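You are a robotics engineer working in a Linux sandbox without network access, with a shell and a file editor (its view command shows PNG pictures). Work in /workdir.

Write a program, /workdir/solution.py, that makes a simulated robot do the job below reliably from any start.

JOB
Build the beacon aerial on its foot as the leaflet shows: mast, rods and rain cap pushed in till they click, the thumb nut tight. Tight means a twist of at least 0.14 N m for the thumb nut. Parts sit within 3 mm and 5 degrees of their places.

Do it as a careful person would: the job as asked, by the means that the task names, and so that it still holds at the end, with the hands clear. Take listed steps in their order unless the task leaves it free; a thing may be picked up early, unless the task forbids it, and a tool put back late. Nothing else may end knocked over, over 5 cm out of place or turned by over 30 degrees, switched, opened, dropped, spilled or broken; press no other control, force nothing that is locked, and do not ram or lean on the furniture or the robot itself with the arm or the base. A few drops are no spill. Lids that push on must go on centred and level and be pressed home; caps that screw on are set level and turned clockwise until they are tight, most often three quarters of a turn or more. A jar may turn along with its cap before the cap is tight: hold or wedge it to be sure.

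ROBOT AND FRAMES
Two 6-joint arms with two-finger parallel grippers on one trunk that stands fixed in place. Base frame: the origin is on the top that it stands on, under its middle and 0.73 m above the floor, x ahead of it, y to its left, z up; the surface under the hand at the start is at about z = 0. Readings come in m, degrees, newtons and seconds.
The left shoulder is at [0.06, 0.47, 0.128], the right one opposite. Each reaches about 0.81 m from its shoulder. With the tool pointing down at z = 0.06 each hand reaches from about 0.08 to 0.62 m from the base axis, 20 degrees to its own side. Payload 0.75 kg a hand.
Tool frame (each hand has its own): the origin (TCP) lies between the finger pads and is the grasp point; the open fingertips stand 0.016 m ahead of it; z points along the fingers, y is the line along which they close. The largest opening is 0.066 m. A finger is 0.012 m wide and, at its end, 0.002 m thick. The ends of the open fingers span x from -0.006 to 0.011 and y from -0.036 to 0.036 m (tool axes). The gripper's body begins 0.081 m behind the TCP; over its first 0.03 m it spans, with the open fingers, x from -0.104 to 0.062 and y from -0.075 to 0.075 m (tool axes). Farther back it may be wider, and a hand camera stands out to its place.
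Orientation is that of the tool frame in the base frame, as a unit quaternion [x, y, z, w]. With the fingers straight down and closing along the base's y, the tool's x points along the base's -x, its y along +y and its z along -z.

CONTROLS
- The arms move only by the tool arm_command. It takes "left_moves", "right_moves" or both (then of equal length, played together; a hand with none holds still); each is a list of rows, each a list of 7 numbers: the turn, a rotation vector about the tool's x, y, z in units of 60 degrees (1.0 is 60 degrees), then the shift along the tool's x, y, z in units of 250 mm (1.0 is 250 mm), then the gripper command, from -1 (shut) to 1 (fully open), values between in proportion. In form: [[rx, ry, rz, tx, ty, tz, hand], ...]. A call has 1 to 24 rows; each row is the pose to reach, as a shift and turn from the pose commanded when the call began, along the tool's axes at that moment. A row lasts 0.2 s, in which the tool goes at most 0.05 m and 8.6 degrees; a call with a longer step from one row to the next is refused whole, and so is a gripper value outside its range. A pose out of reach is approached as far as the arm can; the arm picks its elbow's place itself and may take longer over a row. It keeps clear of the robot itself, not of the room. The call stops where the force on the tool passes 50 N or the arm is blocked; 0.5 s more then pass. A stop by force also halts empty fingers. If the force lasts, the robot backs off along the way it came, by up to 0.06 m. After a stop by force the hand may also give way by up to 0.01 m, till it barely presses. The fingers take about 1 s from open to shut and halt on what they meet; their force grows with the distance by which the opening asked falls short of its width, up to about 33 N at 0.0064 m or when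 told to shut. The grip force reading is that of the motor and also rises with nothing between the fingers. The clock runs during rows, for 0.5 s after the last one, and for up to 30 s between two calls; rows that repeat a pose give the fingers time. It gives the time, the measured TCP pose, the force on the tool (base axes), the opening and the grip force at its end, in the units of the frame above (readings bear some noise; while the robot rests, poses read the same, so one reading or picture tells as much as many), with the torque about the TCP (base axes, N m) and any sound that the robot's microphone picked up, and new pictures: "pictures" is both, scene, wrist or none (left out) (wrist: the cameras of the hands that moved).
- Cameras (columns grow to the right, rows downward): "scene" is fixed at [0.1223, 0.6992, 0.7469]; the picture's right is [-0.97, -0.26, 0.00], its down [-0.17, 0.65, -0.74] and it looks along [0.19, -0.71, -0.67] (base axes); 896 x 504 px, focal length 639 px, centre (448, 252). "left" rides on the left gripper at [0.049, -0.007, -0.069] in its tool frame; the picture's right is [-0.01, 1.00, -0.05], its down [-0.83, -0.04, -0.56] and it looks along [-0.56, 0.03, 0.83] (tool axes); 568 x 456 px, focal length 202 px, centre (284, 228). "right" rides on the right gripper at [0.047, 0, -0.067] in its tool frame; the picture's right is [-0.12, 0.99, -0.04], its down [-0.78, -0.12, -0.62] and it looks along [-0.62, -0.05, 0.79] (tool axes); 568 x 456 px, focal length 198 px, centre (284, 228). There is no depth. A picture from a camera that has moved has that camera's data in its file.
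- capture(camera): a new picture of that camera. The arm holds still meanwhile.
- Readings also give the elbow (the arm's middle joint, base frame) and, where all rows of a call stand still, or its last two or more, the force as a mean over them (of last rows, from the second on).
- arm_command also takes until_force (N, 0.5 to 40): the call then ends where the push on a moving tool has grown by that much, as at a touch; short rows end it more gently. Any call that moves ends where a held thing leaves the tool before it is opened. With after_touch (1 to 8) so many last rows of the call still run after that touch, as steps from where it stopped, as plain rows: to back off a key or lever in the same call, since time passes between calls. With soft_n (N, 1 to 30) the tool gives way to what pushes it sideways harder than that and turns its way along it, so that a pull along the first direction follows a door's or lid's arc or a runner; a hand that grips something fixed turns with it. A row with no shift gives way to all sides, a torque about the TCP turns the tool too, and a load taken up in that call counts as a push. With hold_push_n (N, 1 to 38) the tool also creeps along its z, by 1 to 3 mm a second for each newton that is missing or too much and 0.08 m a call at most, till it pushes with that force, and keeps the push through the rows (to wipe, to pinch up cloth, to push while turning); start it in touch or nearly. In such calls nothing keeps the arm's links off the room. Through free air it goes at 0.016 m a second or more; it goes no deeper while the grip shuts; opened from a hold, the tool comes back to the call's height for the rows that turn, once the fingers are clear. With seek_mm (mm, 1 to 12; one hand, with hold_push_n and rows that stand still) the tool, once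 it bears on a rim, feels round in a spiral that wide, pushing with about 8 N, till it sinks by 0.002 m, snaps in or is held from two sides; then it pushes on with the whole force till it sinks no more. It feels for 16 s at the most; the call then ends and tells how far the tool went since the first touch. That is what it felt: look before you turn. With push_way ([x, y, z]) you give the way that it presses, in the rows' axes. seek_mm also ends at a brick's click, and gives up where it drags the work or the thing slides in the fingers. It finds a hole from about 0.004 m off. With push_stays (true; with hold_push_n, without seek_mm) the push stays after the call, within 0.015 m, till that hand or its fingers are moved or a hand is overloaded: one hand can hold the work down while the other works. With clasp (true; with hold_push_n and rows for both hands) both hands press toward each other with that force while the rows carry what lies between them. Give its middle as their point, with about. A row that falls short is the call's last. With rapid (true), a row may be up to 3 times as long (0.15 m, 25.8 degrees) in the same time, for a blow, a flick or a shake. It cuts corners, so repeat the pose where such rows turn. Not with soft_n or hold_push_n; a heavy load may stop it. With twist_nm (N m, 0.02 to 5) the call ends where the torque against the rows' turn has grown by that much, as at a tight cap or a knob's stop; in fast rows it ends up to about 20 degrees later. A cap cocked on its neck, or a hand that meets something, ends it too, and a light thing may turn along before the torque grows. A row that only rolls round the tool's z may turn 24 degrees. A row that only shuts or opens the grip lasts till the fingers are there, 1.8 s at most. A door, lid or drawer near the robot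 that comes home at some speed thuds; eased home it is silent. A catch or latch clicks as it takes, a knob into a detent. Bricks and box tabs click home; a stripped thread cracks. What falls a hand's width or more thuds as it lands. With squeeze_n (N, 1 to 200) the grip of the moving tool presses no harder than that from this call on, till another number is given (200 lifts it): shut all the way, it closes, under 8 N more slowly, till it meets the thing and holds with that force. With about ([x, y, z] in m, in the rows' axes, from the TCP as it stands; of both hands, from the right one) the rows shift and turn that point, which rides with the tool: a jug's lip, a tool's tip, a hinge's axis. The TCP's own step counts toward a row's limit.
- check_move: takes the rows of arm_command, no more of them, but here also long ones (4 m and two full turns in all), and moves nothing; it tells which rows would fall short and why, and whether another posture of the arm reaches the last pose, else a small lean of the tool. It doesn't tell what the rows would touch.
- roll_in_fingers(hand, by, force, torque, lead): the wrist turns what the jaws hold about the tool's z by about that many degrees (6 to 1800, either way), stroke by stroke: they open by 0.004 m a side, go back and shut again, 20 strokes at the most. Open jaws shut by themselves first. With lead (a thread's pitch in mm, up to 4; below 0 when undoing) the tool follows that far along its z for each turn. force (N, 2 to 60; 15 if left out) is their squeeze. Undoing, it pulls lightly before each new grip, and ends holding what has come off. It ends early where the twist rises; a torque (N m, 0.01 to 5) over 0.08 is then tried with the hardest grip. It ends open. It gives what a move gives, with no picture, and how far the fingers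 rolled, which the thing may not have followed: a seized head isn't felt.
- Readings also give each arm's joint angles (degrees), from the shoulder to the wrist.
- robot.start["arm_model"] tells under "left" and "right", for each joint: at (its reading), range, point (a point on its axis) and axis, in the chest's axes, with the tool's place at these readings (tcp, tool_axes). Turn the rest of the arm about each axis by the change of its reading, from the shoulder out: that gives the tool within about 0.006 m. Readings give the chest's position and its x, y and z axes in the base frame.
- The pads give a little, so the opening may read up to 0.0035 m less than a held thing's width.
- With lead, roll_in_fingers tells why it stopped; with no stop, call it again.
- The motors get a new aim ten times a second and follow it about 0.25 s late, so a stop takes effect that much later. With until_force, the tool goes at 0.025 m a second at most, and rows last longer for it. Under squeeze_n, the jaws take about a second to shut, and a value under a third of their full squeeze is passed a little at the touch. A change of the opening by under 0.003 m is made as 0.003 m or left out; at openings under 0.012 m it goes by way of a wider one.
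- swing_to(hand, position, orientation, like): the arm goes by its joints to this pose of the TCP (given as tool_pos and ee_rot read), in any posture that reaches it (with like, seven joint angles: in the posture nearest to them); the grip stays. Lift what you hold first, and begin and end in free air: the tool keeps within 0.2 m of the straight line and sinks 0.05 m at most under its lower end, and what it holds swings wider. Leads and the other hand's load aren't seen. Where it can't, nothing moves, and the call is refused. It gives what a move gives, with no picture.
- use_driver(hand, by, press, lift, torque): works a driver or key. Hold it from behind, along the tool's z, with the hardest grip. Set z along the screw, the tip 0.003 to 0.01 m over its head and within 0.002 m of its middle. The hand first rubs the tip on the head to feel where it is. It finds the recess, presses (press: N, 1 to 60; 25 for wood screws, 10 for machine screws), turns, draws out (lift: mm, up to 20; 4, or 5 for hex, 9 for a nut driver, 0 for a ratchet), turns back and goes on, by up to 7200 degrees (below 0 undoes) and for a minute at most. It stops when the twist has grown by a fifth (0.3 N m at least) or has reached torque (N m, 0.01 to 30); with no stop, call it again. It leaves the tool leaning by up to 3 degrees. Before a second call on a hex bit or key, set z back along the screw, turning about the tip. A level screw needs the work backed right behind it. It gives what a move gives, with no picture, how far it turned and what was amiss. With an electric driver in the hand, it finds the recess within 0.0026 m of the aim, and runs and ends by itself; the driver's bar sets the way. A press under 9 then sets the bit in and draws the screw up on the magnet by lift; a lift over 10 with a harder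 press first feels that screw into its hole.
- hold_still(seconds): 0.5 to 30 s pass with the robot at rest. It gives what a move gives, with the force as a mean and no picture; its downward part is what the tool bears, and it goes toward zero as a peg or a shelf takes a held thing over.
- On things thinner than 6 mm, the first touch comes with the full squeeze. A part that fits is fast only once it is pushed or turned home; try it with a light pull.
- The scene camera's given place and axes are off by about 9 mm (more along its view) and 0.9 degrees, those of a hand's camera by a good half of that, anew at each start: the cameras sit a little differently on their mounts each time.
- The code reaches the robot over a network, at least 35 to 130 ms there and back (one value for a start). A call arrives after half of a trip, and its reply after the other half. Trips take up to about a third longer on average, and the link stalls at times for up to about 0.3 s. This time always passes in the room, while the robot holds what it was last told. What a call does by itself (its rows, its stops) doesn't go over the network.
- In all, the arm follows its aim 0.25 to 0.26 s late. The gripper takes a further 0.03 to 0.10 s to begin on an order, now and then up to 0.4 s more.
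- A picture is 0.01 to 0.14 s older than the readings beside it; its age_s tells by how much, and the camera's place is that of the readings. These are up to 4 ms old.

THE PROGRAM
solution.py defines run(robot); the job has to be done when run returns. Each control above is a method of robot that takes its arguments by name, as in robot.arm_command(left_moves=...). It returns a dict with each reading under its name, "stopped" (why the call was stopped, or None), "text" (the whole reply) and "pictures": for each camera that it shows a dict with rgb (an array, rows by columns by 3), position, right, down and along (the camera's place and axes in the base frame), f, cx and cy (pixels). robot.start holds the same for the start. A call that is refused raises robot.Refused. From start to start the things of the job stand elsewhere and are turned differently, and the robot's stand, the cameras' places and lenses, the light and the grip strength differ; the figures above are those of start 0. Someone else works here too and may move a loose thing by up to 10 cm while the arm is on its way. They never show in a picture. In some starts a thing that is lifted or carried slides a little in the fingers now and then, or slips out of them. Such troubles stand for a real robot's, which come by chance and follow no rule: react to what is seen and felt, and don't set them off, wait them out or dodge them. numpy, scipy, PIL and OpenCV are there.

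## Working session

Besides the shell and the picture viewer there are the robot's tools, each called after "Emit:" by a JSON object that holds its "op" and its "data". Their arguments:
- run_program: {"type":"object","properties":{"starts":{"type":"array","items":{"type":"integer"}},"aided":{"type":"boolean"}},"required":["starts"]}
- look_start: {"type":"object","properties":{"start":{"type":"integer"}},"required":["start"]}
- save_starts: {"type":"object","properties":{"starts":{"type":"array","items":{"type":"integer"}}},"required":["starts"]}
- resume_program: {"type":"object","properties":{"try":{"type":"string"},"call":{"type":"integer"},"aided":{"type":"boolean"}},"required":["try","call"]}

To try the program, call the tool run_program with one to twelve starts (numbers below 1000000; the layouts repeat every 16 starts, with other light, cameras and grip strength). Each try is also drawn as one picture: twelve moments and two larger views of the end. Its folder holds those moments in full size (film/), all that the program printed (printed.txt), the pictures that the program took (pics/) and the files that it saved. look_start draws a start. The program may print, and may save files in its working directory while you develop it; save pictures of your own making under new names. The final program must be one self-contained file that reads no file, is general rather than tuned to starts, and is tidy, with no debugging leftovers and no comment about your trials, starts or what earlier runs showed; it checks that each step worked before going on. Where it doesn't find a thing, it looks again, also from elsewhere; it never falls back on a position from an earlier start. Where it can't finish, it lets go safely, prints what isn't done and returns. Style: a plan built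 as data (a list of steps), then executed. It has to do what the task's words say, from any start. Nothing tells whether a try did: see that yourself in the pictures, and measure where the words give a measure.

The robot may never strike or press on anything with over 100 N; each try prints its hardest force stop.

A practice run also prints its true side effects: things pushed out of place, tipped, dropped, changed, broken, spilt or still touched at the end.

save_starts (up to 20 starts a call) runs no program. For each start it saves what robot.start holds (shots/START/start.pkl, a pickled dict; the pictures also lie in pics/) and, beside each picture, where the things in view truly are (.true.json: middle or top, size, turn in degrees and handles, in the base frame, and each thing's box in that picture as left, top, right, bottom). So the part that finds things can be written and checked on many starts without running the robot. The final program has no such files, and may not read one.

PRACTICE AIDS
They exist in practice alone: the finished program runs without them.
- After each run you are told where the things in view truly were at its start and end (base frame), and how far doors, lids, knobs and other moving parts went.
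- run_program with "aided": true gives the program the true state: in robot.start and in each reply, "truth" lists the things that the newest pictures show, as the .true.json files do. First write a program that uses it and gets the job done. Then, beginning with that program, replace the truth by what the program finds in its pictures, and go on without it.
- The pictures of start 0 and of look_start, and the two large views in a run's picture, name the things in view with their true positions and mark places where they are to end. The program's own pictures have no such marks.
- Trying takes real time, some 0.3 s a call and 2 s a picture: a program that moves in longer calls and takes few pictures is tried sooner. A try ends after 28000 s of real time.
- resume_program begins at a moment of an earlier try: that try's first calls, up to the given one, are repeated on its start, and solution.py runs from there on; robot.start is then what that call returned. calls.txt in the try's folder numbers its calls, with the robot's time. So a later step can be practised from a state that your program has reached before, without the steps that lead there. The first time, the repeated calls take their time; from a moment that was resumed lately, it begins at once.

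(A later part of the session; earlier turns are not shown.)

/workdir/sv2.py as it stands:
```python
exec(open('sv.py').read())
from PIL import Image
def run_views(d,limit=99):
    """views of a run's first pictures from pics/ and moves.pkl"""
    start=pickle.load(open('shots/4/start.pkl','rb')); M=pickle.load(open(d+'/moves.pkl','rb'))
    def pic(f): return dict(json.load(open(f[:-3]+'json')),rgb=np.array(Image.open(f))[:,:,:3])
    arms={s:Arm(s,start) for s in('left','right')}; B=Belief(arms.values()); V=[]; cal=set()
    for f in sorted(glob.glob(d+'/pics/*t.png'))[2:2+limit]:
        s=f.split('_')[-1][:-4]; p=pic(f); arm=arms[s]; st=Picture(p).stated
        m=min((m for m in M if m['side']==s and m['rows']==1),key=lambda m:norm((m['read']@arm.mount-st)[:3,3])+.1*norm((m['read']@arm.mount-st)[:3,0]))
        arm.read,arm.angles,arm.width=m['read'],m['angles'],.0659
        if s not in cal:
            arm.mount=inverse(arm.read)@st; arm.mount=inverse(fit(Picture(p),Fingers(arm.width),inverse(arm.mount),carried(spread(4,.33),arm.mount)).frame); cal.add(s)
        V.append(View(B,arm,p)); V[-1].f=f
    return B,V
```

```bash
cd /workdir && cat src/geo.py src/parts.py src/belief.py src/room.py
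```

```text
import re
from copy import copy, deepcopy
from dataclasses import dataclass
from functools import cached_property, partial
from itertools import combinations, groupby, islice, product

import cv2
import numpy as np
from scipy.spatial.transform import Rotation

rad = np.radians
X, Y, Z = np.eye(3)
DOWN = np.diag([-1.0, 1.0, -1.0])
EDGE_NOISE = 0.7
SLANTS = 8


def turn(vector):
    return cv2.Rodrigues(np.asarray(vector, float))[0]


def turn_vector(matrix):
    return Rotation.from_matrix(matrix[:3, :3]).as_rotvec()


def pose(place=(0, 0, 0), axes=np.eye(3)):
    result = np.eye(4)
    result[:3, :3], result[:3, 3] = axes, place
    return result


def inverse(frame):
    return pose(-frame[:3, :3].T @ frame[:3, 3], frame[:3, :3].T)


def apply(frame, points):
    return np.asarray(points) @ frame[:3, :3].T + frame[:3, 3]


def norm(vectors):
    return np.linalg.norm(vectors, axis=-1)


def unit(vectors):
    return vectors / np.maximum(norm(vectors), 1e-12)[..., None]


def wrap(angle):
    return (angle + np.pi) % (2 * np.pi) - np.pi


SOCKETS = [("round", 3, 25 * side + 12.5 * Z, side) for side in (X, Y, -X, -Y)]
BORE = [("square", 8.8, 0 * Z, Z), ("square", 7.3, 26 * Z, Z)]
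ROD = [("round", 2.4, 0.8, 12.1), ("round", 6.4, 12.1, 39.9)]
SOLIDS = {
    "foot": [("square", 55, 0, 6), ("round", 19.8, 6, 38), ("square", 7, 38, 86)],
    "reflector hub": [("square", 25, 0, 26)],
    "feed hub": [("square", 25, 0, 26), ("round", 17.5, 26, 32)],
    "mast": [("square", 11, 0, 100.5), ("square", 7, 100.5, 123), ("round", 2.8, 123, 145)],
    "block": [("square", 25, 0, 8), ("square", 7, 8, 22)],
    "thumb nut": [("round", 8, 0, 7.4), ("round", 13, 7.4, 15.9)],
    "rain cap": [("round", 21, 0, 24), ("round", 19.1, 24, 27.2)],
    "reflector rod": ROD + [("round", 4, 39.9, 177.5)],
    "dipole rod": ROD + [("round", 4, 39.9, 157.5)],
}
MARKS = {
    "foot": [("round", 2.8, (x, y, 9), Z) for x in (43, -43) for y in (43, -43)],
    "reflector hub": BORE,
    "feed hub": [("round", 14.8, 32 * Z, Z), *BORE, *SOCKETS],
    "thumb nut": [("round", 2.8, 0 * Z, Z), ("round", 2.8, 15.9 * Z, Z)],
    "rain cap": [("round", 17.6, 0 * Z, Z)],
    "reflector rod": [("round", 1.6, 0 * Z, Z)],
    "dipole rod": [("round", 1.6, 0 * Z, Z)],
}
BLUNT = {"rain cap": [24]}
# Ranges of brightness, red over blue and both over green, as logarithms against the table's colour.
TINTS = {
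    "grey": ((-0.9, -0.7, -0.2), (0.6, -0.09, 0.33)),
    "black": ((-2.8, -0.7, -0.2), (0.05, -0.08, 0.33)),
    "white": ((-0.3, -0.7, -0.2), (1.4, -0.04, 0.33)),
    "glare": ((0.1, -0.7, -0.2), (1.4, -0.03, 0.33)),
    "silver": ((-0.5, -0.7, -0.2), (1.4, -0.05, 0.33)),
    "brass": ((-1.0, 0.02, -1.4), (1.2, 1.4, 0.05)),
    "plug": ((-1.0, -0.12, -1.2), (1.2, 1.2, 0.06)),
    "orange": ((-0.9, 0.3, -2.0), (1.0, 3.0, 0.3)),
    "red": ((-0.9, 0.1, 0.25), (0.9, 2.0, 2.0)),
}
RING = np.array([turn(Z * rad(angle))[0] for angle in range(0, 360, 45)])
SLEEVE = np.array(list(product([0], (-3.5, 3.5), (18, 26, 34))))
PATCHES = {
    "foot": {"grey": 38 * RING + 6 * Z},
    "reflector hub": {"black": 18 * RING + 26 * Z},
    "feed hub": {"white": 22 * RING + 26 * Z},
    "mast": {"silver": 9 * RING[::2] + 100 * Z},
    "thumb nut": {"brass or glare": 8 * RING + 16 * Z},
    "rain cap": {"orange": 13 * RING + 24 * Z},
    "reflector rod": {"black": SLEEVE, "plug": np.outer([3, 5, 7], Z), "silver": np.outer([48, 60, 72, 84], Z)},
    "dipole rod": {"red": SLEEVE, "plug or glare": np.outer([3, 5, 7], Z)},
}
# The tilts from upright, in degrees, at which a part may come to rest after a fall.
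FALLEN_TILTS = {"reflector hub": (90, 180), "feed hub": (90, 180), "mast": (90,), "thumb nut": (52, 90, 180), "rain cap": (90, 180)}
GRIP_HEIGHTS = {"foot": 0, "reflector hub": 13, "feed hub": 13, "mast": 80, "thumb nut": 10, "rain cap": 13,
                "reflector rod": 31, "dipole rod": 31}
HOLDER_HEIGHTS = {"mast": 8, "reflector rod": 13.6, "dipole rod": 13.6}


def kind_of(name):
    return name.rstrip(" 0123456789")


def is_rod(name):
    return kind_of(name).endswith("rod")


def is_round(name):
    return SOLIDS[kind_of(name)][0][0] == "round"


def tilts(name):
    """The tilts at which a thing can rest, beginning with that in which it is laid out."""
    return (90.5,) if is_rod(name) else (0, *FALLEN_TILTS.get(name, ()))


def tilt_of(name, place):
    return min(tilts(name), key=lambda tilt: abs(rad(tilt) - np.arctan2(norm(place[:2, 2]), place[2, 2])))


def headings(name, tilt, step):
    """The turns on the table, in degrees, at which a thing at that tilt looks different."""
    return range(0, 360 if tilt % 180 else 1 if is_round(name) else 90, step)


def has_fallen(name, place):
    return tilt_of(name, place) != tilts(name)[0]


def patches(kind, place):
    """For each colour of a thing, the spots on it (mm) that show that colour from above."""
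    if not has_fallen(kind, place):
        return PATCHES[kind]
    form, half, low, high = max(SOLIDS[kind], key=lambda solid: solid[1])
    flank = product([-half * (form == "square")], (-0.6 * half, 0, 0.6 * half), np.linspace(low, high, 5)[1::2])
    return dict.fromkeys(PATCHES[kind], (half - 2) * RING + low * Z if place[2, 2] < -0.7 else np.array(list(flank)))


def spun(angle):
    return pose(axes=turn(Z * angle))


def nearest_spin(name, frame, other):
    """The turn about the thing's own axis that leaves it looking the same and brings frame nearest to other."""
    between = frame[:3, :3].T @ other[:3, :3]
    angle = np.arctan2(between[1, 0] - between[0, 1], between[0, 0] + between[1, 1])
    return spun(angle if is_round(name) else np.round(angle / rad(90)) * rad(90))


class Belief:
    """A Kalman filter over the arms' errors, the size of the kit and the poses of the things.

    Poses are in the base frame with z counted from the table; that of a held thing is in its tool's frame.
    """

    ARM_ERRORS = np.r_[rad([1.2, 0.8, 1.0, 2.5, 2.5, 2.5]), 0.002, 0.002, 0.006, rad([0.35] * 3)]
    DRIFT = spread(0.7, 0.2)

    def __init__(self, arms):
        self.values, self.slots, self.covariance, self.seen_from = {}, {}, np.zeros((0, 0)), {}
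        self.put("size", np.array([0.97]), np.array([[0.025 ** 2]]))
        for arm in arms:
            self.put(arm.side, np.zeros(12), np.diag(self.ARM_ERRORS ** 2))
            self.put(f"{arm.side} drift", np.zeros(6), self.DRIFT)
            self.seen_from[arm.side] = arm.read

    def __getitem__(self, name):
        return self.values[name]

    @property
    def things(self):
        return [name for name, value in self.values.items() if value.ndim == 2]

    @property
    def mm(self):
        """A millimetre of the drawing, in metres."""
        return self["size"][0] / 1000

    def shape(self, name):
        kind = kind_of(name)
        return Shape(SOLIDS[kind], MARKS.get(kind, ()), self["size"][0], BLUNT.get(kind, ()))

    def resting(self, name, tilt, laid_out=False):
        """The pose of a thing at that tilt on the table, or on its holder, with the point to grip over the origin."""
        kind = kind_of(name)
        tilted = pose(axes=turn(Y * rad(tilt))) @ pose(-GRIP_HEIGHTS[kind] * self.mm * Z)
        lowest = apply(tilted, self.shape(name).edges(X, 0.002)[0])[:, 2].min()
        return pose((laid_out * HOLDER_HEIGHTS.get(kind, 0) * self.mm - lowest) * Z) @ tilted

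    def from_foot(self, name):
        return norm((self[name] - self["foot"])[:3, 3])

    def swap(self, name, other):
        for table in (self.values, self.slots):
            table[name], table[other] = table[other], table[name]

    def put(self, name, value, covariance):
        if name not in self.slots:
            self.slots[name] = slice(len(self.covariance), len(self.covariance) + len(covariance))
            self.covariance = np.pad(self.covariance, (0, len(covariance)))
        self.values[name] = value
        self.loosen(name, covariance, keep=0)

    def rest(self, name, place, slack):
        """Takes a thing to rest on something level, within about slack (mm) of a place."""
        level = spread([slack, slack, 0.2], [0.1, 0.1, min(2 * slack, 10)])
        self.put(name, place, carried(level, pose(axes=place[:3, :3].T)))

    def adopt(self, name, sightings):
        """Starts afresh on a loose thing from its sightings, the best of them first."""
        place = sightings[0].place
        if is_rod(name):
            self.put(name, place, spread(10, 6))
        else:
            rest = self.resting(name, tilt_of(name, place), not has_fallen(name, place))
            (x, y), grip = place[:2, 0 if abs(rest[2, 2]) > 0.9 else 2], apply(place, GRIP_HEIGHTS[name] * self.mm * Z)
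            self.rest(name, pose(grip * [1, 1, 0]) @ spun(np.arctan2(y, x)) @ rest, 30)
            self.loosen(name, spread([0, 0, 4], [1.5, 1.5, 0]) * (name == "mast"))
        for sighting in sightings:
            if sighting.support > 0:
                self.moved(sighting.view.arm)
                self.learn(sighting.view.arm, name, sighting.fit, 30)
        if is_rod(name):
            self.ground(name)

    def ground(self, name):
        """Takes a rod whose sleeve seems all but on the table to lie on it."""
        (_, radius, *ends), (*up, height) = ROD[-1], self[name][2]
        point = min((end * self.mm * Z for end in ends), key=lambda point: point @ up)
        gap, rates = height + point @ up - radius * self.mm, np.zeros((1, len(self.covariance)))
        rates[0, self.slots[name]] = np.r_[up, np.cross(point, up)]
        if gap < 0.004:
            self.correct(rates, [-gap], 1 / (rates @ self.covariance @ rates.T + 0.0002 ** 2))

    def loosen(self, name, covariance, keep=1.0):
        slot = self.slots[name]
        self.covariance[slot] *= keep
        self.covariance[:, slot] *= keep
        self.covariance[slot, slot] += covariance

    def tool(self, arm):
        """Where the tool truly is."""
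        errors = self[arm.side]
        bent = arm.read @ inverse(arm.forward(arm.angles)) @ arm.forward(arm.angles + errors[:6])
        return pose(errors[6:9]) @ bent @ pose(axes=turn(errors[9:])) @ nudge(self[f"{arm.side} drift"])

    def angles(self, arm, tool):
        """The joint readings at which the tool truly has that pose."""
        errors = self[arm.side]
        hand = pose(axes=turn(errors[9:])) @ nudge(self[f"{arm.side} drift"])
        return arm.solve(pose(-errors[6:9]) @ tool @ inverse(hand)) - errors[:6]

    def camera(self, arm):
        return self.tool(arm) @ arm.mount

    def moved(self, arm):
        """Forgets the local part of the arm's error by as much as it has moved since its last picture."""
        gone, name = twist(inverse(self.seen_from[arm.side]) @ arm.read), f"{arm.side} drift"
        keep = 0.97 * np.exp(-norm(gone[:3]) / 0.25 - norm(gone[3:]) / 1.2)
        self.values[name] = keep * self[name]
        self.loosen(name, (1 - keep ** 2) * self.DRIFT, keep)
        self.seen_from[arm.side] = arm.read

    def error_rates(self, arm, place):
        """How the pose in the arm's camera of what rests at a place changes with each estimate of the arm's errors."""
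        rates, carry = np.zeros((6, len(self.covariance))), -adjoint(inverse(place) @ self.tool(arm))
        rates[:, self.slots[arm.side]] = np.c_[carry @ arm.rates(arm.angles), carry[:, :3] @ arm.read[:3, :3].T, carry[:, 3:]]
        rates[:, self.slots[f"{arm.side} drift"]] = carry
        return rates

    def in_view(self, arm, name):
        """The thing's pose in the arm's camera, and how that changes with each estimate."""
        held = arm.holds == name
        seen = inverse(arm.mount if held else self.camera(arm)) @ self[name]
        rates = self.error_rates(arm, self[name]) * (not held)
        rates[:, self.slots[name]] = np.eye(6)
        rates[:3, self.slots["size"]] = inverse(seen)[:3, 3:] / self["size"]
        return seen, rates

    def doubt(self, arm, name):
        """Covariance of the thing's pose in the arm's camera."""
        rates = self.in_view(arm, name)[1]
        return rates @ self.covariance @ rates.T

    def learn(self, arm, name, found, limit=np.inf):
        """Takes in a fit, unless it is too far from what was expected."""
        guess, rates = self.in_view(arm, name)
        spin = nearest_spin(name, found.frame, guess)
        information = adjoint(spin).T @ found.information @ adjoint(spin) * 30 / (30 + found.count)
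        seen = pose(found.frame[:3, 3] * self["size"] / found.size, found.frame[:3, :3]) @ spin
        surprise = -twist(inverse(seen) @ guess)
        weight = information @ np.linalg.inv(np.eye(6) + (self.doubt(arm, name) + spread(0.08, 0.08)) @ information)
        if surprise @ weight @ surprise > limit:
            return False
        self.correct(rates, surprise, weight)
        return True

    def correct(self, rates, surprise, weight):
        gain = self.covariance @ rates.T @ weight
        self.covariance -= gain @ rates @ self.covariance
        self.covariance = (self.covariance + self.covariance.T) / 2
        for key in self.values:
            step = gain[self.slots[key]] @ surprise
            self.values[key] = self[key] @ nudge(step) if self[key].ndim == 2 else self[key] + step


ARM_BASE = Shape([("square", 102, 0, 10), ("round", 110, 0, 88), ("round", 60, 0, 165)])
POLE_BASE = Shape([("round", 56, 0, 65)])
POLE = Shape([("round", 30, 0, 600)])
PARKED_HAND = Shape([("square", 85, 215, 500)])
BOARD = Shape([("square", 225, 0, 150)])
RACK_PIECE = Shape([("square", 45, 0, 20)])


def parking(arm):
    return pose((0.27, 0.52 * arm.sign, 0.25), DOWN)


class Room:
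    """What the hands have to keep clear of."""

    def __init__(self, belief, arms):
        self.belief, self.arms, self.racks, self.leaflet = belief, arms, [], []
        self.fixtures = [(POLE_BASE, np.eye(4)), (POLE, pose(0.06 * Z, turn(-Y * rad(10))))]
        self.fixtures += [(ARM_BASE, pose(arm.shoulder * [1, 1, 0])) for arm in arms]

    def place_leaflet(self, edge):
        self.leaflet = [(BOARD, edge @ pose(axes=turn(Y * rad(112))) @ pose(-0.08 * X - 0.008 * Z))]

    def add_holder(self, name):
        """Notes the block or the stretch of rack under a thing."""
        place = self.belief[name]
        if name == "mast":
            self.fixtures.append((self.belief.shape("block"), pose(-Z * place[2, 3]) @ place))
        elif is_rod(name):
            heading = spun(np.arctan2(place[1, 2], place[0, 2]))
            self.racks += [(RACK_PIECE, pose(apply(place, along * Z) * [1, 1, 0]) @ heading) for along in (0.1, 0.19)]

    def things(self, but=()):
        held = [arm.holds for arm in self.arms]
        return [(self.belief.shape(name), self.belief[name]) for name in self.belief.things if name not in (*held, *but)]

    def bodies(self, but=()):
        return self.fixtures + self.leaflet + self.things(but)

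    def clearance(self, arm, tools, opening, carrying=False, but=()):
        """The least distance from the hand, or what it carries, to anything but the table, for each pose."""
        clouds = [arm.body(tool, opening) for tool in tools]
        points, room = np.array([cloud for cloud, _ in clouds]), clouds[0][1]
        if carrying and arm.holds:
            load = apply(self.belief[arm.holds], self.belief.shape(arm.holds).edges(X, 0.006)[0])
            points, room = np.hstack([points, [apply(tool, load) for tool in tools]]), np.pad(room, (0, len(load)))
        other = next(parking(each)[:3, 3] * [1, 1, 0] for each in self.arms if each is not arm)
        bodies = self.bodies(but) + [(PARKED_HAND, pose(other + ahead * X)) for ahead in (-0.1, 0.05)]
        gaps = distances(bodies, points.reshape(-1, 3)).reshape(len(tools), -1)
        return (gaps - room).min(1), (points[..., 2] - room).min(1)


def lift_path(shape, place, height=0.09):
    """Points that a thing passes as it is lifted from a place."""
    points = apply(place, shape.edges(X, 0.008)[0])
    return np.vstack([points + rise * Z for rise in np.linspace(0, height, 7)])


def distances(bodies, points, enough=0.1):
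    gaps = np.full(len(points), enough)
    for shape, frame in bodies:
        extent = max(np.hypot(1.42 * half, high) for _, half, _, high in shape.solids)
        near = norm(points - frame[:3, 3]) < extent + enough
        if near.any():
            gaps[near] = np.minimum(gaps[near], shape.distance(apply(inverse(frame), points[near])))
    return gaps
```

```bash
cd /workdir && cat src/grasps.py src/paths.py src/arm.py; cat dbg.py
```

```text
@dataclass(eq=False)
class Grasp:
    """The tool's pose in a thing's frame, the thing's width there, and how well that suits the work."""

    tool: np.ndarray
    width: float
    merit: float

    @property
    def opening(self):
        return min(self.width + 0.019, OPEN)

    def fits(self, width):
        return -0.005 < width - self.width < 0.003


MIDDLE = np.array([0.3, 0, 0])
AERIAL_ROOM = 0.26


def grasps_across(along, width):
    """Grasps of a lying rod from above."""
    return [Grasp(pose(along * Z, turn(Y * rad(90 + lean))) @ spun(rad(flip)) @ pose((-0.003, 0, -depth / 1000)),
                  width, -abs(lean - 15) / 40 - flip / 300 - (depth - 8) / 25)
            for flip, lean, depth in product((0, 180), (-10, 2, 15, 28), (8, 12.5))]


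def grasps_on_end(height, width, merits):
    """Grasps of a standing thing, leaning so that the camera is low and sees under it."""
    return [Grasp(pose(height * Z, DOWN @ turn(-Y * rad(lean))) @ pose((-0.0035, 0, -0.015)), width, merit)
            for lean, merit in merits.items()]


def waist(name, mm):
    """How far along its axis a thing is gripped, and how wide it is there."""
    kind = kind_of(name)
    return GRIP_HEIGHTS[kind] * mm, 2 * max(half for _, half, _, _ in SOLIDS[kind]) * mm


def grasps_between(name, mm, low, high):
    """Grasps that keep the hand off the table with the thing at either tilt. The camera's side can lean farther."""
    height, width = waist(name, mm)
    leans = [(0, 0.6), (0, 0.55), (180, 0.4), (180, 0.45)]
    return [Grasp(pose(height * Z, turn(-Y * rad(low + share * (high - low))) @ DOWN) @ spun(rad(flip))
                  @ pose((-0.0035, 0, -depth / 1000)), width, (11 - depth) / 10)
            for (flip, share), depth in product(leans, (11, 15))]


def grasps(name, mm):
    """The grasps by which a thing is carried."""
    if is_rod(name):
        return grasps_across(*waist(name, mm))
    merits = {0: 0, 5: -0.3, 10: -0.7, 15: -1.2} if name == "thumb nut" else {0: -0.9, 15: -0.4, 30: 0, 42: -0.1}
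    return grasps_on_end(*waist(name, mm), merits)


def bearings(name, mm):
    """The grasps in which the fingers bear on a shoulder of the thing, so that they cannot slide."""
    if is_rod(name):
        return grasps_across(47 * mm, 8 * mm)
    height, width = {"mast": (101, 14), "rain cap": (32, 0)}.get(name, (13, 50))
    return grasps_on_end(height * mm, width * mm, {0: 0, 8: -0.2, 16: -0.6, 28: -1.2})


@dataclass
class Berth:
    """A pose of a thing, and the shifts from it by which the hand comes and goes."""

    place: np.ndarray
    shifts: list


@dataclass
class Hold:
    """How an arm holds a thing at a berth."""

    arm: Arm
    grasp: Grasp
    spin: np.ndarray
    roll: float
    merit: float

    def merit_with(self, other):
        return self.merit + other.merit - 0.06 * abs(self.roll - other.roll)


def lying_berth(name, place):
    rise = 0.1 if name == "mast" else 0.055
    return Berth(place, [0.008 * Z, rise / 2 * Z, rise * Z])


def best_hold(room, arm, name, grasp, berth):
    """The best turn of the hand about the thing's axis; nothing if none will do."""
    options = []
    for angle in range(0, 360, 15 if is_round(name) else 90):
        tool = berth.place @ spun(rad(angle)) @ grasp.tool
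        if tool[2, 2] < -0.55:
            tools = [tool] + [pose(shift) @ tool for shift in berth.shifts]
            postures = [arm.solve(each) for each in tools]
            ease = min(map(arm.ease, postures))
            merit = grasp.merit - 1.2 * np.exp(-ease / 8) - 2 * tool[2, 1] ** 2 - 0.1 * abs(postures[0][3])
            if ease > 0:
                options.append((merit, angle, postures[0][5], tools))
    best = None
    for merit, angle, roll, tools in sorted(options, key=lambda option: -option[0]):
        if best and merit < best.merit:
            break
        overhead = [arm.raised(tools[-1], height) for height in np.arange(tools[-1][2, 3] + 0.03, 0.2, 0.03)]
        gaps, heights = room.clearance(arm, tools + overhead, grasp.opening, but=[name])
        merit -= 2 * np.exp(-gaps.min() / 0.004) + 2 * arm.balks_near(tools + overhead)
        if gaps.min() > 0.002 and heights.min() > 0.001 and not (best and merit < best.merit):
            best = Hold(arm, grasp, spun(rad(angle)), roll, merit)
    return best


def holds(room, name, berth, choices=None):
    """The holds that will do at a berth, best first, by the grasps for carrying unless others are given."""
    choices = product(room.arms, choices or grasps(name, room.belief.mm))
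    found = (best_hold(room, arm, name, grasp, berth) for arm, grasp in choices)
    return sorted(filter(None, found), key=lambda hold: -hold.merit)


def way_out(room, name):
    """The level shift after which a thing can be lifted past its neighbours. A rod can only slide along its slot."""
    shape, place = room.belief.shape(name), room.belief[name]
    shifts = [length * way for way in ([place[:3, 2] * [1, 1, 0]] if is_rod(name) else [X, Y]) for length in (0, 0.02, -0.02)]
    gaps = [distances(room.bodies([name]), lift_path(shape, pose(shift) @ place), 0.006).min() for shift in shifts]
    return shifts[0 if name == "mast" else np.argmax(gaps)]


def free_spots(room, name, tilt, near, apart):
    """Poses at that tilt on the bare table, nearest to a point first, no nearer to the foot than apart."""
    shape, rest, foot = room.belief.shape(name), room.belief.resting(name, tilt), room.belief["foot"][:3, 3]
    bodies = room.bodies([name]) + room.racks
    centres = np.array(list(product(np.arange(0.075, 0.5, 0.025), np.arange(-0.45, 0.46, 0.025), [0])))
    centres = centres[(distances(bodies, centres) > (0.095 if name == "mast" else 0.045)) & (norm(centres - foot) > apart)]
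    for centre in centres[np.argsort(norm(centres - near))]:
        for heading in headings(name, tilt, 30):
            place = pose(centre) @ spun(rad(heading)) @ rest
            points = lift_path(shape, place)
            if points[:, 0].min() > 0.02 and distances(bodies, points, 0.03).min() > 0.022:
                yield place


@dataclass
class Carry:
    """The holds with which a thing is taken and given, and the spot on the table where it is left, if any."""

    merit: float
    take: Hold
    give: Hold
    spot: np.ndarray = None


def relays(room, name, takes, gives, spots):
    """Ways to put a thing on one of the spots, so that it can be taken from there with the grasp of one of gives."""
    def leg(ends, spot):
        pairs = ((end, best_hold(room, end.arm, name, end.grasp, lying_berth(name, spot))) for end in ends[:3])
        return next((Carry(end.merit_with(here), end, here) for end, here in pairs if here), None)

    for spot in spots:
        if all(any(norm((spot[:3, 3] - end.arm.shoulder)[:2]) < 0.7 for end in ends[:3]) for ends in (takes, gives)):
            first = leg(takes, spot)
            second = first and leg(gives, spot)
            if second:
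                yield Carry(0.5 * first.merit + second.merit - 0.5, first.take, first.give, spot)


def plan_tip(room, name, apart):
    """The best way to tip a fallen thing up by a right angle at the most, or else to move it to where that can be done."""
    place, mm = room.belief[name], room.belief.mm
    tilt = tilt_of(name, place)
    less = max(tilt - 90, 0)
    tipping = grasps_between(name, mm, less, tilt)
    takes = gives = holds(room, name, lying_berth(name, place), tipping)
    if not takes:
        takes, less = holds(room, name, lying_berth(name, place), grasps_between(name, mm, tilt - 150, tilt + 150)), tilt
        gives = [Hold(arm, tipping[0], np.eye(4), 0, 0) for arm in room.arms]
    spots = free_spots(room, name, less, place[:3, 3], apart) if takes else ()
    return max(islice(relays(room, name, takes, gives, spots), 20), key=lambda option: option.merit, default=None)


def both_ends(room, name, berth):
    choices = grasps(name, room.belief.mm)
    return [holds(room, name, end, choices) for end in (lying_berth(name, room.belief[name]), berth)]


def plan_carry(room, name, berth, choosy):
    """The best way to take a thing to a berth, or to a spot on the table where it changes hands."""
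    if has_fallen(name, room.belief[name]):
        return plan_tip(room, name, 0)
    takes, gives = both_ends(room, name, berth)
    options = [Carry(take.merit_with(give), take, give) for take, give in product(takes, gives)
               if take.arm is give.arm and take.grasp is give.grasp]
    if takes and gives and not any(option.merit > 2 * gives[0].merit - 0.8 or not choosy for option in options):
        options += islice(relays(room, name, takes, gives, free_spots(room, name, tilts(name)[0], (0.2, 0, 0), 0)), 20)
    return max(options, key=lambda option: option.merit, default=None)


def plan_aside(room, name, berth):
    """The best way to put a thing clear of the aerial, if possible where it can go straight to its berth later."""
    if has_fallen(name, room.belief[name]):
        return plan_tip(room, name, AERIAL_ROOM)
    takes, gives = both_ends(room, name, berth)
    for ends in (gives, takes):
        spots = free_spots(room, name, tilts(name)[0], room.belief[name][:3, 3], AERIAL_ROOM)
        options = list(islice(relays(room, name, takes, ends, spots), 12))
        if options:
            return max(options, key=lambda option: option.merit)
    return None


def sweep_angles(start, end):
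    return np.linspace(start, end, int(abs(end - start) / 8) + 2)[1:]


def plan_stroke(room, name, berth):
    """The hold that turns a nut farthest, and the clockwise degrees from it at which a stroke begins and ends."""
    def end(hold, sign):
        angle, before = 0, hold.roll
        while True:
            tool = berth.place @ hold.spin @ spun(-rad(angle + 8 * sign)) @ hold.grasp.tool
            angles = hold.arm.solve(tool)
            if hold.arm.ease(angles) < 0 or abs(angles[5]) > rad(148) or abs(angles[5] - before) > 1:
                return angle
            if room.clearance(hold.arm, [tool], hold.grasp.opening, but=[name])[0] < 0.001:
                return angle
            angle, before = angle + 8 * sign, angles[5]

    strokes = [(hold, end(hold, -1), end(hold, 1)) for hold in holds(room, name, berth)]
    return max(strokes, key=lambda stroke: stroke[2] - stroke[1] + 60 * stroke[0].merit)


ROW_SHIFT, ROW_TURN = 0.045, rad(8.3)


def rows_needed(poses):
    steps = np.array([twist(inverse(a) @ b) for a, b in zip(poses, poses[1:])])
    return np.maximum(norm(steps[:, :3]) / ROW_SHIFT, norm(steps[:, 3:]) / ROW_TURN)


def straight(start, end, pace=1.0):
    """Poses one row apart from start, which is left out, to end."""
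    count, whole = int(rows_needed([start, end])[0] / pace) + 1, twist(inverse(start) @ end)
    return [start @ nudge(whole * (row + 1) / count) for row in range(count)]


def sweep(arm, start, end, height, roll_at):
    """Poses from start to end by the joints, no lower than height. The wrist rolls at that share of the way, if given."""
    stops = first, last = arm.solve(start), arm.solve(end)
    if roll_at is not None:
        halt = (first + roll_at * (last - first))[:5]
        stops = first, np.r_[halt, first[5]], np.r_[halt, last[5]], last
    poses = [start]
    for a, b in zip(stops, stops[1:]):
        count = int(8.4 * rows_needed([arm.forward(angles) for angles in np.linspace(a, b, 9)]).max()) + 2
        for angles in np.linspace(a, b, count)[1:]:
            poses += straight(poses[-1], arm.raised(arm.forward(angles), height))
    return poses[1:]


def route(room, arm, start, end):
    """The lowest way up, across and down from start to end that keeps clear of everything."""
    best, most = None, -np.inf
    for height, roll_at in product((0.1, 0.14, 0.18, 0.22, 0.26, 0.3, 0.34), (None, 0.5, 0, 1)):
        over_start, over_end = arm.raised(start, height), arm.raised(end, height)
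        up, down = straight(start, over_start, 0.8), straight(over_end, end, 0.6)
        across = sweep(arm, over_start, over_end, height, roll_at)
        gaps = np.minimum(*room.clearance(arm, [start, *up, *across, *down], arm.width, carrying=True))
        places = np.array([start, *up, *across, *down])[:, :2, 3]
        needed = np.minimum(*(gaps[end] - 0.004 + 0.6 * norm(places - places[end]) for end in (0, -1)))
        spare = min((gaps - np.minimum(needed, 0.028)).min(), min(arm.ease(arm.solve(each)) + 3 for each in across) / 1000)
        if spare > most:
            best, most = up + across + down, spare
        if spare >= 0:
            break
    return best, most


def box_points(low, high, gap):
    counts = np.ceil((np.subtract(high, low)) / gap).astype(int) + 1
    grid = np.stack(np.meshgrid(*map(np.linspace, low, high, counts)), -1).reshape(-1, 3)
    return grid[((grid == low) | (grid == high)).any(1)] / 1000


HAND_BOXES = (((-46, -75, -100), (22, 75, -78)), ((-32, -38, -160), (32, 38, -100)), ((-25, -32, -225), (25, 32, -160)),
              ((-120, -28, -145), (-40, 28, -92)))
HAND_POINTS = np.vstack([box_points(low, high, 19) for low, high in HAND_BOXES])
CAMERA_POINTS = box_points((-11, -11, -22), (11, 11, 0), 11)
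FINGER_SECTIONS = ((16, -0.6, 9.2, 0, 1.6), (8, -3.5, 10.8, 0.8, 5), (0, -6.5, 12.4, 1.6, 9), (-14, -12, 15, 3, 15),
                   (-30, -18, 18, 5, 28), (-46, -24, 20, 6, 32), (-64, -30, 20, 8, 32))
FINGER_POINTS = [(x, out, z) for z, back, front, inner, outer in FINGER_SECTIONS
                 for x in (back, (back + front) / 2, front) for out in (inner, outer)]
OPEN = 0.066
STALL_LAG = 0.05


class Arm:
    """Kinematics of one arm, and what was last read from it and asked of it."""

    ELBOW_BEND = np.arctan(0.2)
    SAG = rad([0, 0.8, 0.2, 0, 0, 0])
    STIFFNESS = np.array([55, 265, 230, 70, 130, 50])
    EASY = rad([[-140, -80, 28, -100, 15, -168], [140, 66, 170, 100, 121, 168]])

    def __init__(self, side, start):
        model = start["arm_model"][side]
        chain = np.vstack([np.array(model["point"])[[1, 3, 5]], model["tcp"]])
        self.side, self.sign = side, 1 if side == "left" else -1
        self.shoulder = chain[0] + start["chest position"]
        self.lengths = norm(np.diff(chain, axis=0))
        self.take(start)
        self.commanded, self.opening, self.holds, self.balks = self.read, OPEN, None, []
        self.friction, self.wound = rad([0.15, 0.55, 0.25, 0.15, 0.15, 0.15]), np.zeros(6)
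        self.mount = inverse(self.read) @ Picture(start["pictures"][side]).stated

    def take(self, reply):
        side, mirror = self.side, -self.sign
        self.read = pose(reply[f"{side}_tool_pos"], Rotation.from_quat(reply[f"{side}_ee_rot"]).as_matrix())
        self.angles = rad(np.delete(reply[f"{side}_joint angles"], 2)) * [mirror, 1, 1, mirror, 1, mirror]
        self.width, self.torque = reply[f"{side}_width"], np.array(reply[f"{side}_torque"])
        self.force = np.array(reply[f"{side}_wrist_force"])  # dev

    def order(self, tool):
        """Notes a command, and how far it winds each joint up against its friction."""
        self.wound = np.clip(self.wound + self.solve(tool) - self.solve(self.commanded), -self.friction, self.friction)
        self.commanded = pose(tool[:3, 3], turn(turn_vector(tool)))

    @property
    def lead(self):
        """How far each joint's command is ahead of its reading."""
        return wrap(self.solve(self.commanded) - self.solve(self.read))

    def balks_near(self, tools):
        """How often the arm has been stopped near any of the poses."""
        return sum(any(norm((tool - balk)[:3, 3]) < 0.04 and np.trace(tool[:3, :3].T @ balk[:3, :3]) > 2.7 for tool in tools)
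                   for balk in self.balks)

    def chain(self, angles):
        """The tool's pose, and a point and the axis of each joint."""
        upper, fore, hand = self.lengths
        waist = turn(Z * angles[0])
        elbow = self.shoulder + waist @ turn(Y * (angles[1] + self.ELBOW_BEND))[:, 2] * upper
        forearm = waist @ turn(Y * (angles[1] + angles[2])) @ turn(Z * angles[3])
        wrist = elbow + forearm[:, 2] * fore
        tool = forearm @ turn(Y * angles[4]) @ turn(Z * angles[5])
        points = np.array([self.shoulder, self.shoulder, elbow, wrist, wrist, wrist])
        axes = np.array([Z, waist[:, 1], waist[:, 1], forearm[:, 2], forearm[:, 1], tool[:, 2]])
        return pose(wrist + tool[:, 2] * hand, tool), points, axes

    def forward(self, angles):
        return self.chain(angles)[0]

    def rates(self, angles):
        """Shift and turn of the tool, in its own axes, for each joint."""
        tool, points, axes = self.chain(angles)
        return np.hstack([np.cross(axes, tool[:3, 3] - points) @ tool[:3, :3], axes @ tool[:3, :3]]).T

    def give(self, tool, way):
        """How far the tool gives way for each newton with which it pushes that way."""
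        levers = self.rates(self.solve(tool))[:3].T @ (way @ tool[:3, :3])
        return levers ** 2 @ (1 / self.STIFFNESS)

    def solve(self, tool):
        """Joint angles for a pose; a pose out of reach gives the stretched arm."""
        upper, fore, hand = self.lengths
        wrist = tool[:3, 3] - tool[:3, 2] * hand - self.shoulder
        reach = np.clip(norm(wrist), 0.05, upper + fore - 1e-6)
        waist = np.arctan2(wrist[1], wrist[0])
        lift = np.arctan2(norm(wrist[:2]), wrist[2]) - np.arccos((upper ** 2 + reach ** 2 - fore ** 2) / (2 * upper * reach))
        bend = np.arccos((reach ** 2 - upper ** 2 - fore ** 2) / (2 * upper * fore))
        rest = (turn(Z * waist) @ turn(Y * (lift + bend))).T @ tool[:3, :3]
        return np.array([waist, lift - self.ELBOW_BEND, bend + self.ELBOW_BEND, np.arctan2(rest[1, 2], rest[0, 2]),
                         np.arccos(np.clip(rest[2, 2], -1, 1)), np.arctan2(rest[2, 1], -rest[2, 0])])

    def ease(self, angles):
        """Degrees left to the nearest joint limit, or till the hand's bracket meets the forearm."""
        bracket = max(rad(140) - abs(angles[5]), rad(98) - angles[4])
        return np.degrees(min((angles - self.EASY[0]).min(), (self.EASY[1] - angles).min(), bracket))

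    def raised(self, tool, height):
        """The pose lifted to that height, and drawn toward the shoulder if the arm would have to stretch."""
        tool = pose(Z * max(height - tool[2, 3], 0)) @ tool
        wrist = tool[:3, 3] - tool[:3, 2] * self.lengths[2] - self.shoulder
        excess = norm(wrist[:2]) - np.sqrt(max((0.99 * self.lengths[:2].sum()) ** 2 - wrist[2] ** 2, 0.01))
        return pose(-max(excess, 0) * unit(wrist * [1, 1, 0])) @ tool

    def body(self, tool, opening):
        """Points on the hand and forearm, each with the room it needs around it."""
        _, joints, _ = self.chain(self.solve(tool))
        fingers = [Fingers(opening).corners(FINGER_POINTS, side) for side in (1, -1)]
        groups = [(apply(tool, np.vstack(fingers)), 0.0), (apply(tool, HAND_POINTS), 0.009),
                  (apply(tool @ self.mount, CAMERA_POINTS), 0.005), (np.linspace(joints[2], joints[3], 12), 0.04)]
        return np.vstack([points for points, _ in groups]), np.concatenate([np.full(len(p), r) for p, r in groups])


# ---- development hooks
import pickle, base64, zlib, traceback
np.set_printoptions(precision=1, suppress=True, linewidth=200)
_log = open('log.txt', 'w'); _n = [0]; _t = [0]; _views = []; _truth = [[]]
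def note(*a): print('[%d %.0fs]' % (_n[0], _t[0]), *a, file=_log, flush=True)
_take = Rig.take
def _take2(self, reply):
    _n[0] += 1; _t[0] = reply['time_s']
    if reply.get('pictures'): _truth[0] = reply.get('truth', [])
    extra = [l for l in reply['text'].split('\n') if l.strip() and not l.startswith(('time_s', 'left_', 'right_', 'chest', 'stops so far')) and 'icture' not in l and 'joints allow' not in l]
    if extra: note('TEXT', extra)
    return _take(self, reply)
Rig.take = _take2
_last = [None]
def report(b, tag, step):
    d = b.offset(step); note(tag, step.part, d[:3, 3] * 1e3, np.degrees(turn_vector(d @ nearest_spin(step.part, d, np.eye(4)))))
def truth_of(name): return [(t['yaw'], t['foot_top_z'][0]) for t in _truth[0] if t['name'] == name]
_track = Rig.track
def _track2(self, view, name, *a, **k):
    ok = _track(self, view, name, *a, **k); shape, guess, f, bl = _last[0]; d = twist(inverse(guess) @ f.frame); p = view.picture
    note('  track', name, 'ok' if ok else 'NO', '%.2f/%d' % (f.share, f.count), d[:3] * 1e3, np.degrees(d[3:]), 's %.3f' % self.belief['size'][0])
    if not hasattr(view, 'im'):
        view.im = cv2.resize((255 * (p.rgb[:, :, ::-1] / 255) ** .7).astype(np.uint8), None, fx=2, fy=2, interpolation=cv2.INTER_CUBIC)
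        view.rec = dict(data=view.data, mount=view.arm.mount, width=view.arm.width, holds=view.arm.holds, side=view.arm.side, fits={}, truth=_truth[0])
    for q in p.pixels(outline(p, shape, f.frame, bl)[0]): cv2.circle(view.im, tuple(np.rint(q * 2 + .5).astype(int).tolist()), 1, (0, 255, 0) if ok else (0, 0, 255), -1)
    view.rec['fits'][name] = dict(frame=f.frame, guess=guess, share=f.share, size=f.size, blockers=[(s.solids, fr) for s, fr in bl]); view.rec['camera'] = view.camera
    cv2.imwrite('o%04d.jpg' % view.n, view.im); pickle.dump(view.rec, open('v%04d.pkl' % view.n, 'wb'))
    return ok
Rig.track = _track2
_vinit = View.__init__
def _vinit2(self, belief, arm, data): _vinit(self, belief, arm, data); self.data = data; self.n = _n[0]
View.__init__ = _vinit2
def checkpoint(b, index):
    plain = lambda bodies: [(s.__dict__, f) for s, f in bodies]
    rest = {k: v for k, v in b.__dict__.items() if k not in ('robot', 'arms', 'belief', 'room', 'views', 'hold')}
    rest['hold'] = b.hold and (b.arms.index(b.hold.arm), b.hold.grasp.__dict__, b.hold.spin)
    pickle.dump(dict(n=_n[0], index=index, arms=[a.__dict__ for a in b.arms], belief=b.belief.__dict__, fixtures=plain(b.room.fixtures), racks=plain(b.room.racks), leaflet=plain(b.room.leaflet), rest=rest), open('state%d.pkl' % index, 'wb'))
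    note('CHECKPOINT', index)
def restore(robot, blob):
    s = pickle.loads(zlib.decompress(base64.b64decode(blob)))
    def make(cls, d): o = cls.__new__(cls); o.__dict__.update(d); return o
    b = make(Builder, s['rest']); b.robot = robot; b.arms = [make(Arm, {**Arm(d['side'], pickle.loads(MODEL)).__dict__, **d}) for d in s['arms']]; b.belief = make(Belief, s['belief']); b.room = Room(b.belief, b.arms)
    b.room.fixtures, b.room.racks, b.room.leaflet = ([(make(Shape, dict(d, blunt=[])), f) for d, f in s[k]] for k in ('fixtures', 'racks', 'leaflet')); _n[0] = s['n']
    h = s['rest'].get('hold'); b.hold = h and Hold(b.arms[h[0]], make(Grasp, h[1]), h[2], 0, 0)
    for a in b.arms: old = a.read; a.take(robot.start); note('restore off', (a.read - old)[:3, 3] * 1e3)
    return b, s['index']
_play = Rig.play; _moves = []
def _play2(self, arm, poses, **k):
    try: return _play(self, arm, poses, **k)
    finally:
        _moves.append(dict(n=_n[0], side=arm.side, cmd=arm.solve(poses[-1]), q=arm.solve(arm.read), angles=arm.angles, force=arm.force, rows=len(poses), holds=arm.holds, read=arm.read))
        if len(_moves) % 20 == 0 or len(_moves) < 90: pickle.dump(_moves, open('moves.pkl', 'wb'))
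Rig.play = _play2
```

```bash
cd /workdir && cat st.py an57.py an48.py d7.py; cat ed.py; ls runs | tail -15; ls runs/033_start103 | grep -v "^o\|^v" | head -60
```

```text
# load a checkpoint offline
import sys,pickle,time,glob
exec(''.join(open('src/%s.py'%m).read() for m in 'geo shape fit parts arm belief view room paths grasps rig handle build'.split()))
np.set_printoptions(precision=1, suppress=True, linewidth=200)
def note(*a): pass
def load(path):
    s=pickle.load(open(path,'rb'))
    def make(cls, d): o = cls.__new__(cls); o.__dict__.update(d); return o
    b = make(Builder, s['rest']); b.arms = [make(Arm, d) for d in s['arms']]; b.belief = make(Belief, s['belief']); b.room = Room(b.belief, b.arms)
    b.room.fixtures, b.room.racks, b.room.leaflet = ([(make(Shape, dict(d, blunt=[])), f) for d, f in s[k]] for k in ('fixtures', 'racks', 'leaflet'))
    h = s['rest'].get('hold'); b.hold = h and Hold(b.arms[h[0]], make(Grasp, h[1]), h[2], 0, 0)
    return b
def worst(R,arm,tool,opening,carrying=False,but=()):
    pts,room=arm.body(tool,opening); lab=['finger']*84+['hand']*len(HAND_POINTS)+['cam']*len(CAMERA_POINTS)+['fore']*12
    if carrying: l=apply(tool@R.belief[arm.holds],R.belief.shape(arm.holds).edges(X,.006)[0]); pts=np.vstack([pts,l]); room=np.pad(room,(0,len(l))); lab+=['load']*len(l)
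    names=['polebase','pole','baseL','baseR','block','leaflet']+[n for n in R.belief.things if n!=arm.holds and n not in but]
    out=[(round(float((s.distance(apply(inverse(f),pts))-room).min()*1e3)),n,lab[(s.distance(apply(inverse(f),pts))-room).argmin()]) for n,(s,f) in zip(names,R.bodies(but))]
    return min(out)
def drop_views(b,path):
    out=[]
    for ad,data,truth in pickle.load(open(path,'rb'))['views']:
        a=Arm.__new__(Arm); a.__dict__.update(ad); v=View(b.belief,a,data); v.truth=truth; out.append(v)
    return out
def truth_in(views,name):
    return next((t for v in views for t in v.truth if name in t['name'] and 'block' not in t['name']),None)
def crop(v,pt,r=45,s=3,fit=None,shape=None):
    im=(255*(v.picture.rgb[:,:,::-1]/255)**.7).astype(np.uint8); c=np.rint(v.pixels(np.array([pt]))[0]).astype(int)
    im=cv2.resize(cv2.getRectSubPix(im,(2*r+1,2*r+1),(float(c[0]),float(c[1]))),None,fx=s,fy=s,interpolation=cv2.INTER_CUBIC)
    if fit is not None:
        for q in v.picture.pixels(outline(v.picture,shape,fit.frame)[0]): cv2.circle(im,tuple(np.rint((q-c+r+.5)*s).astype(int).tolist()),1,(0,255,0),-1)
    return im
DROPS=['thumb nut','rain cap','feed hub','reflector hub','mast']
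exec(open('st.py').read())
def show(b,n,vs,t,tag=''):
    t0=time.time(); out=[]
    for tilt in tilts(n):
        g=sorted(find(n,tilt,vs,b.room.things([n])),key=support,reverse=True)
        if g:
            pl=g[0][0].place; c=apply(pl,Z*b.belief.mm*SOLIDS[n][-1][3]/2)
            out.append('%s%d: %.2f d%.0f [%s]'%('*' if abs(tilt-t['tilt'])<15 else '',tilt,support(g[0]),norm((c-t['centre'])[:2])*1e3,' '.join('%.0f/%d'%(100*s.fit.share,s.fit.count) for s in sorted(g[0],key=lambda s:vs.index(s.view))[:3])))
        else: out.append('%s%d: -'%('*' if abs(tilt-t['tilt'])<15 else '',tilt))
    print(tag,n[:9],*out,'%.0fs'%(time.time()-t0),sep=' | ',flush=True)
if __name__=='__main__':
  for d in sorted(glob.glob('runs/032_start*')):
    for i,n in enumerate(DROPS):
        try: b=load(f'{d}/state{300+i}.pkl')
        except FileNotFoundError: continue
        vs=drop_views(b,f"{d}/drop_{n.replace(' ','_')}.pkl"); t=truth_in(vs,n)
        if t and t['centre'][2]>-.1 and (len(sys.argv)>1 or t['tilt']>5): show(b,n,vs[:3],t,d[-3:])
__name__='x'; exec(open('an23.py').read()); exec(open('sv2.py').read().split('\n',1)[1])
for k in sys.argv[1:]:
    N=[]; t0=time.time()
    if k.isdigit(): B,V,P=survey(int(k))
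    else: B,V=run_views(k,10 if '025' in k else 12); s,l=load(int(k.split('start')[1])%16); P=true_poses(truths([s]+l))[0]
    b=Builder.__new__(Builder); b.arms=list({v.arm.side:v.arm for v in V}.values()); b.belief=B; b.room=Room(B,b.arms); b.survey=lambda:V
    def loc(n,near,views):
        g=sorted(find(kind_of(n),tilts(n)[0],V,b.room.things([n])),key=support,reverse=True); N.append((kind_of(n),'%.1f'%support(g[0]) if g else 'NONE'))
        if g: B.adopt(n,g[0])
        else: B.put(n,pose((9,9,9)),spread(1,1))
    b.locate=loc; print(k,end=' '); b.take_stock()
    print('err',*['%.0f'%min(99,min(norm((P[m]-B[n])[:3,3]) for n in B.things if kind_of(m)==kind_of(n))*1e3) for m in B.things if m!='foot'],end=' sup')
    for kd,g in groupby(N,lambda a:a[0]): print(' ',kd[:2]+kd[-3],*[a[1] for a in g],end='')
    print(' %.0fs'%(time.time()-t0),flush=True)
def dump(b,tag,views):
    pickle.dump(dict(views=[(v.arm.__dict__,v.data,v.truth) for v in views]),open('drop_%s.pkl'%tag,'wb'))
_vi3=View.__init__
def _vi4(self,*a): _vi3(self,*a); self.truth=_truth[0]
View.__init__=_vi4
def run(robot):
    b=Builder(robot); b.take_stock(); B,R=b.belief,b.room; b.at=-1; cnt=[400]
    def check(name):
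        views=b.close_ups(name,apply(B[name],GRIP_HEIGHTS[name]*B.mm*Z)); cnt[0]+=1
        dump(b,'%d_%s'%(cnt[0],name.replace(' ','_')),views); checkpoint(b,cnt[0])
        t=[(x['centre'],x['tilt']) for v in views for x in v.truth if name in x['name'] and 'block' not in x['name']][:1]
        note('CHECK',name,'believed',tilt_of(name,B[name]),B[name][:3,3]*1e3,'true',t); return views
    k=int(robot.start['pictures']['left']['rgb'].sum())%2
    for name in ['mast','thumb nut','rain cap','feed hub','reflector hub']:
        try:
            for lo,hi in ((0,90),) if name=='mast' else ((0,52),) if name=='thumb nut' and k else ((0,90),(90,180)):
                takes=holds(R,name,lying_berth(name,B[name]),grasps_between(name,B.mm,lo,hi))
                c=takes and max(islice(relays(R,name,takes,takes,free_spots(R,name,hi,B[name][:3,3],0)),20),key=lambda o:o.merit,default=None)
                if not c: note('CHECK no tip',name,hi,len(takes)); break
                if not b.relay(name,c): note('CHECK lost',name); break
                views=check(name)
            else: b.locate(name,B[name][:3,3])
            for _ in range(4):
                if not has_fallen(name,B[name]): break
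                c=plan_tip(R,name,0)
                if not c: note('CHECK no plan',name); break
                b.relay(name,c)
            check(name)
        except Trouble as t:
            note('TROUBLE',t); b.persist(lambda x:b.free_hands(),0)
def sub(f,*pairs):
    p=f if '.' in f else f'/workdir/src/{f}.py'; s=open(p).read()
    for a,b in zip(pairs[::2],pairs[1::2]):
        assert s.count(a)==1,(f,s.count(a),a[:70]); s=s.replace(a,b)
    open(p,'w').write(s)
def span(f,a,b,new):
    p=f if '.' in f else f'/workdir/src/{f}.py'; s=open(p).read(); i=s.index(a); j=s.index(b,i+1) if b else len(s)
    open(p,'w').write(s[:i]+new+s[j:])
031_start24
031_start44
031_start45
031_start46
031_start5
032_start100
032_start101
032_start102
032_start103
032_start105
032_start112
033_start100
033_start102
033_start103
033_start112
calls.txt
drop_401_mast.pkl
drop_402_mast.pkl
drop_403_thumb_nut.pkl
drop_404_thumb_nut.pkl
drop_405_rain_cap.pkl
drop_406_rain_cap.pkl
drop_407_reflector_hub.pkl
drop_408_reflector_hub.pkl
film
film.png
log.txt
moves.pkl
pics
printed.txt
solution.py
state401.pkl
state402.pkl
state403.pkl
state404.pkl
state405.pkl
state406.pkl
state407.pkl
state408.pkl
```

```bash
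cd /workdir && grep -v "track\|inch\|push" runs/033_start103/log.txt | cut -c1-170 | sed -n 1,80p
```

```text
[26 45s]   found foot 0 [369.9 -21.   -5.5] 3.12 0
[26 45s]   found mast 0 [ 442.9 -269.6    8.3] 1.14 0
[26 45s]   found reflector rod 1 90.5 [213.7 171.5  24.2] 1.24 0
[26 45s]   found reflector rod 2 90.5 [191.8 197.3  18.7] 1.14 0
[26 45s]   found reflector rod 3 90.5 [243.1 137.5  15.9] 1.06 0
[26 45s]   found reflector rod 4 90.5 [168.9 229.2  19.5] 0.94 0
[26 45s]   found dipole rod 1 90.5 [ 227.  -370.1   24.9] 1.07 0
[26 45s]   found dipole rod 2 90.5 [ 254.3 -398.2   20.5] 1.01 0
[26 45s]   found dipole rod 3 90.5 [ 202.6 -343.9   19.9] 0.89 0
[26 45s]   found dipole rod 4 90.5 [ 176.5 -314.8   22.1] 0.91 0
[26 45s]   found reflector hub 0 [443.1 253.5  -2.8] 2.50 0
[26 45s]   found feed hub 0 [ 435.3 -108.3    1.5] 1.25 0
[26 45s]   found thumb nut 0 [462.5  29.3  -0.6] 2.23 0
[26 45s]   found rain cap 0 [252.6  27.2   0.4] 1.01 0
[26 45s] PLAN mast right -1.0 [ 512.4 -360.2   10.3]
[34 89s] grip mast 19.8 of 20.6
[54 122s] CHECKPOINT 401
[54 122s] CHECK mast believed 90 [ 512.4 -360.2   10.3] true [([0.475, -0.42, 0.01], 90)]
[60 132s] LOCATED mast 90 [ 513.4 -361.4   10.5] 0.78 1
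[60 132s] PLAN mast right -1.0 [ 475. -450.    0.]
[69 151s] grip mast 19.8 of 20.6
[89 182s] CHECKPOINT 402
[89 182s] CHECK mast believed 0 [ 475. -450.    0.] true [([0.474, -0.453, 0.068], 0)]
[89 182s] PLAN thumb nut left -1.2 [484.4 100.   12.2]
[104 208s] grip thumb nut 22.7 of 24.3
[122 239s] CHECKPOINT 403
[122 239s] CHECK thumb nut believed 90 [484.4 100.   12.2] true [([0.472, 0.1, 0.012], 90)]
[122 239s] CHECK no tip thumb nut 180 0
[122 239s] PLAN thumb nut left -1.2 [450.  50.   0.]
[134 266s] grip thumb nut 22.7 of 24.3
[149 292s] CHECKPOINT 404
[149 292s] CHECK thumb nut believed 0 [450.  50.   0.] true [([0.446, 0.051, 0.007], 0)]
[149 292s] PLAN rain cap left -1.2 [260.5  31.1  19.7]
[163 314s] grip rain cap 37.3 of 39.3
[183 346s] CHECKPOINT 405
[183 346s] CHECK rain cap believed 90 [260.5  31.1  19.7] true [([0.246, 0.022, 0.02], 90)]
[183 346s] PLAN rain cap left -3.6 [275.   50.   25.5]
[194 362s] grip rain cap 38.0 of 39.3
[211 390s] CHECKPOINT 406
[211 390s] CHECK rain cap believed 180 [275.   50.   25.5] true [([0.272, 0.05, 0.014], 180)]
[242 444s] TROUBLE the rain cap is nowhere to be seen
[244 454s] PLAN feed hub right -1.5 [ 437.2 -125.    23.4]
[253 469s] grip feed hub 46.8 of 46.8
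[256 476s] TEXT ['stopped in row 20 (right hand): the held thing left the tool; the commanded pose is now the measured one']
[256 476s] TROUBLE the right arm stopped: stopped in row 20 (right hand): the held thing left the tool; the commanded pose is now the measured one
[293 547s] LOCATED feed hub 180 [428.4 -28.2  33.8] 2.09 3
[293 547s] PLAN reflector hub left -0.9 [485.6 206.1  23.4]
[305 579s] grip reflector hub 46.8 of 46.9
[325 612s] CHECKPOINT 407
[325 612s] CHECK reflector hub believed 90 [485.6 206.1  23.4] true [([0.471, 0.203, 0.023], 90)]
[325 612s] PLAN reflector hub left -1.6 [475.  200.   24.4]
[338 629s] grip reflector hub 46.7 of 46.9
[359 662s] CHECKPOINT 408
[359 662s] CHECK reflector hub believed 180 [475.  200.   24.4] true []
[365 672s] LOCATED reflector hub 180 [474.3 200.6  24.9] 1.29 1
[365 672s] PLAN reflector hub left -1.0 [475.  212.2  23.4]
[374 691s] grip reflector hub 46.8 of 46.9
[387 710s] PLAN reflector hub left -2.8 [475. 200.   0.]
[403 733s] grip reflector hub 46.5 of 46.9
[404 735s] TEXT ['stopped in row 7 (left hand): the held thing left the tool; the commanded pose is now the measured one']
[404 735s] TROUBLE the left arm stopped: stopped in row 7 (left hand): the held thing left the tool; the commanded pose is now the measured one
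[413 751s] LOCATED reflector hub 90 [506.1 169.6  22.8] 1.13 1
```

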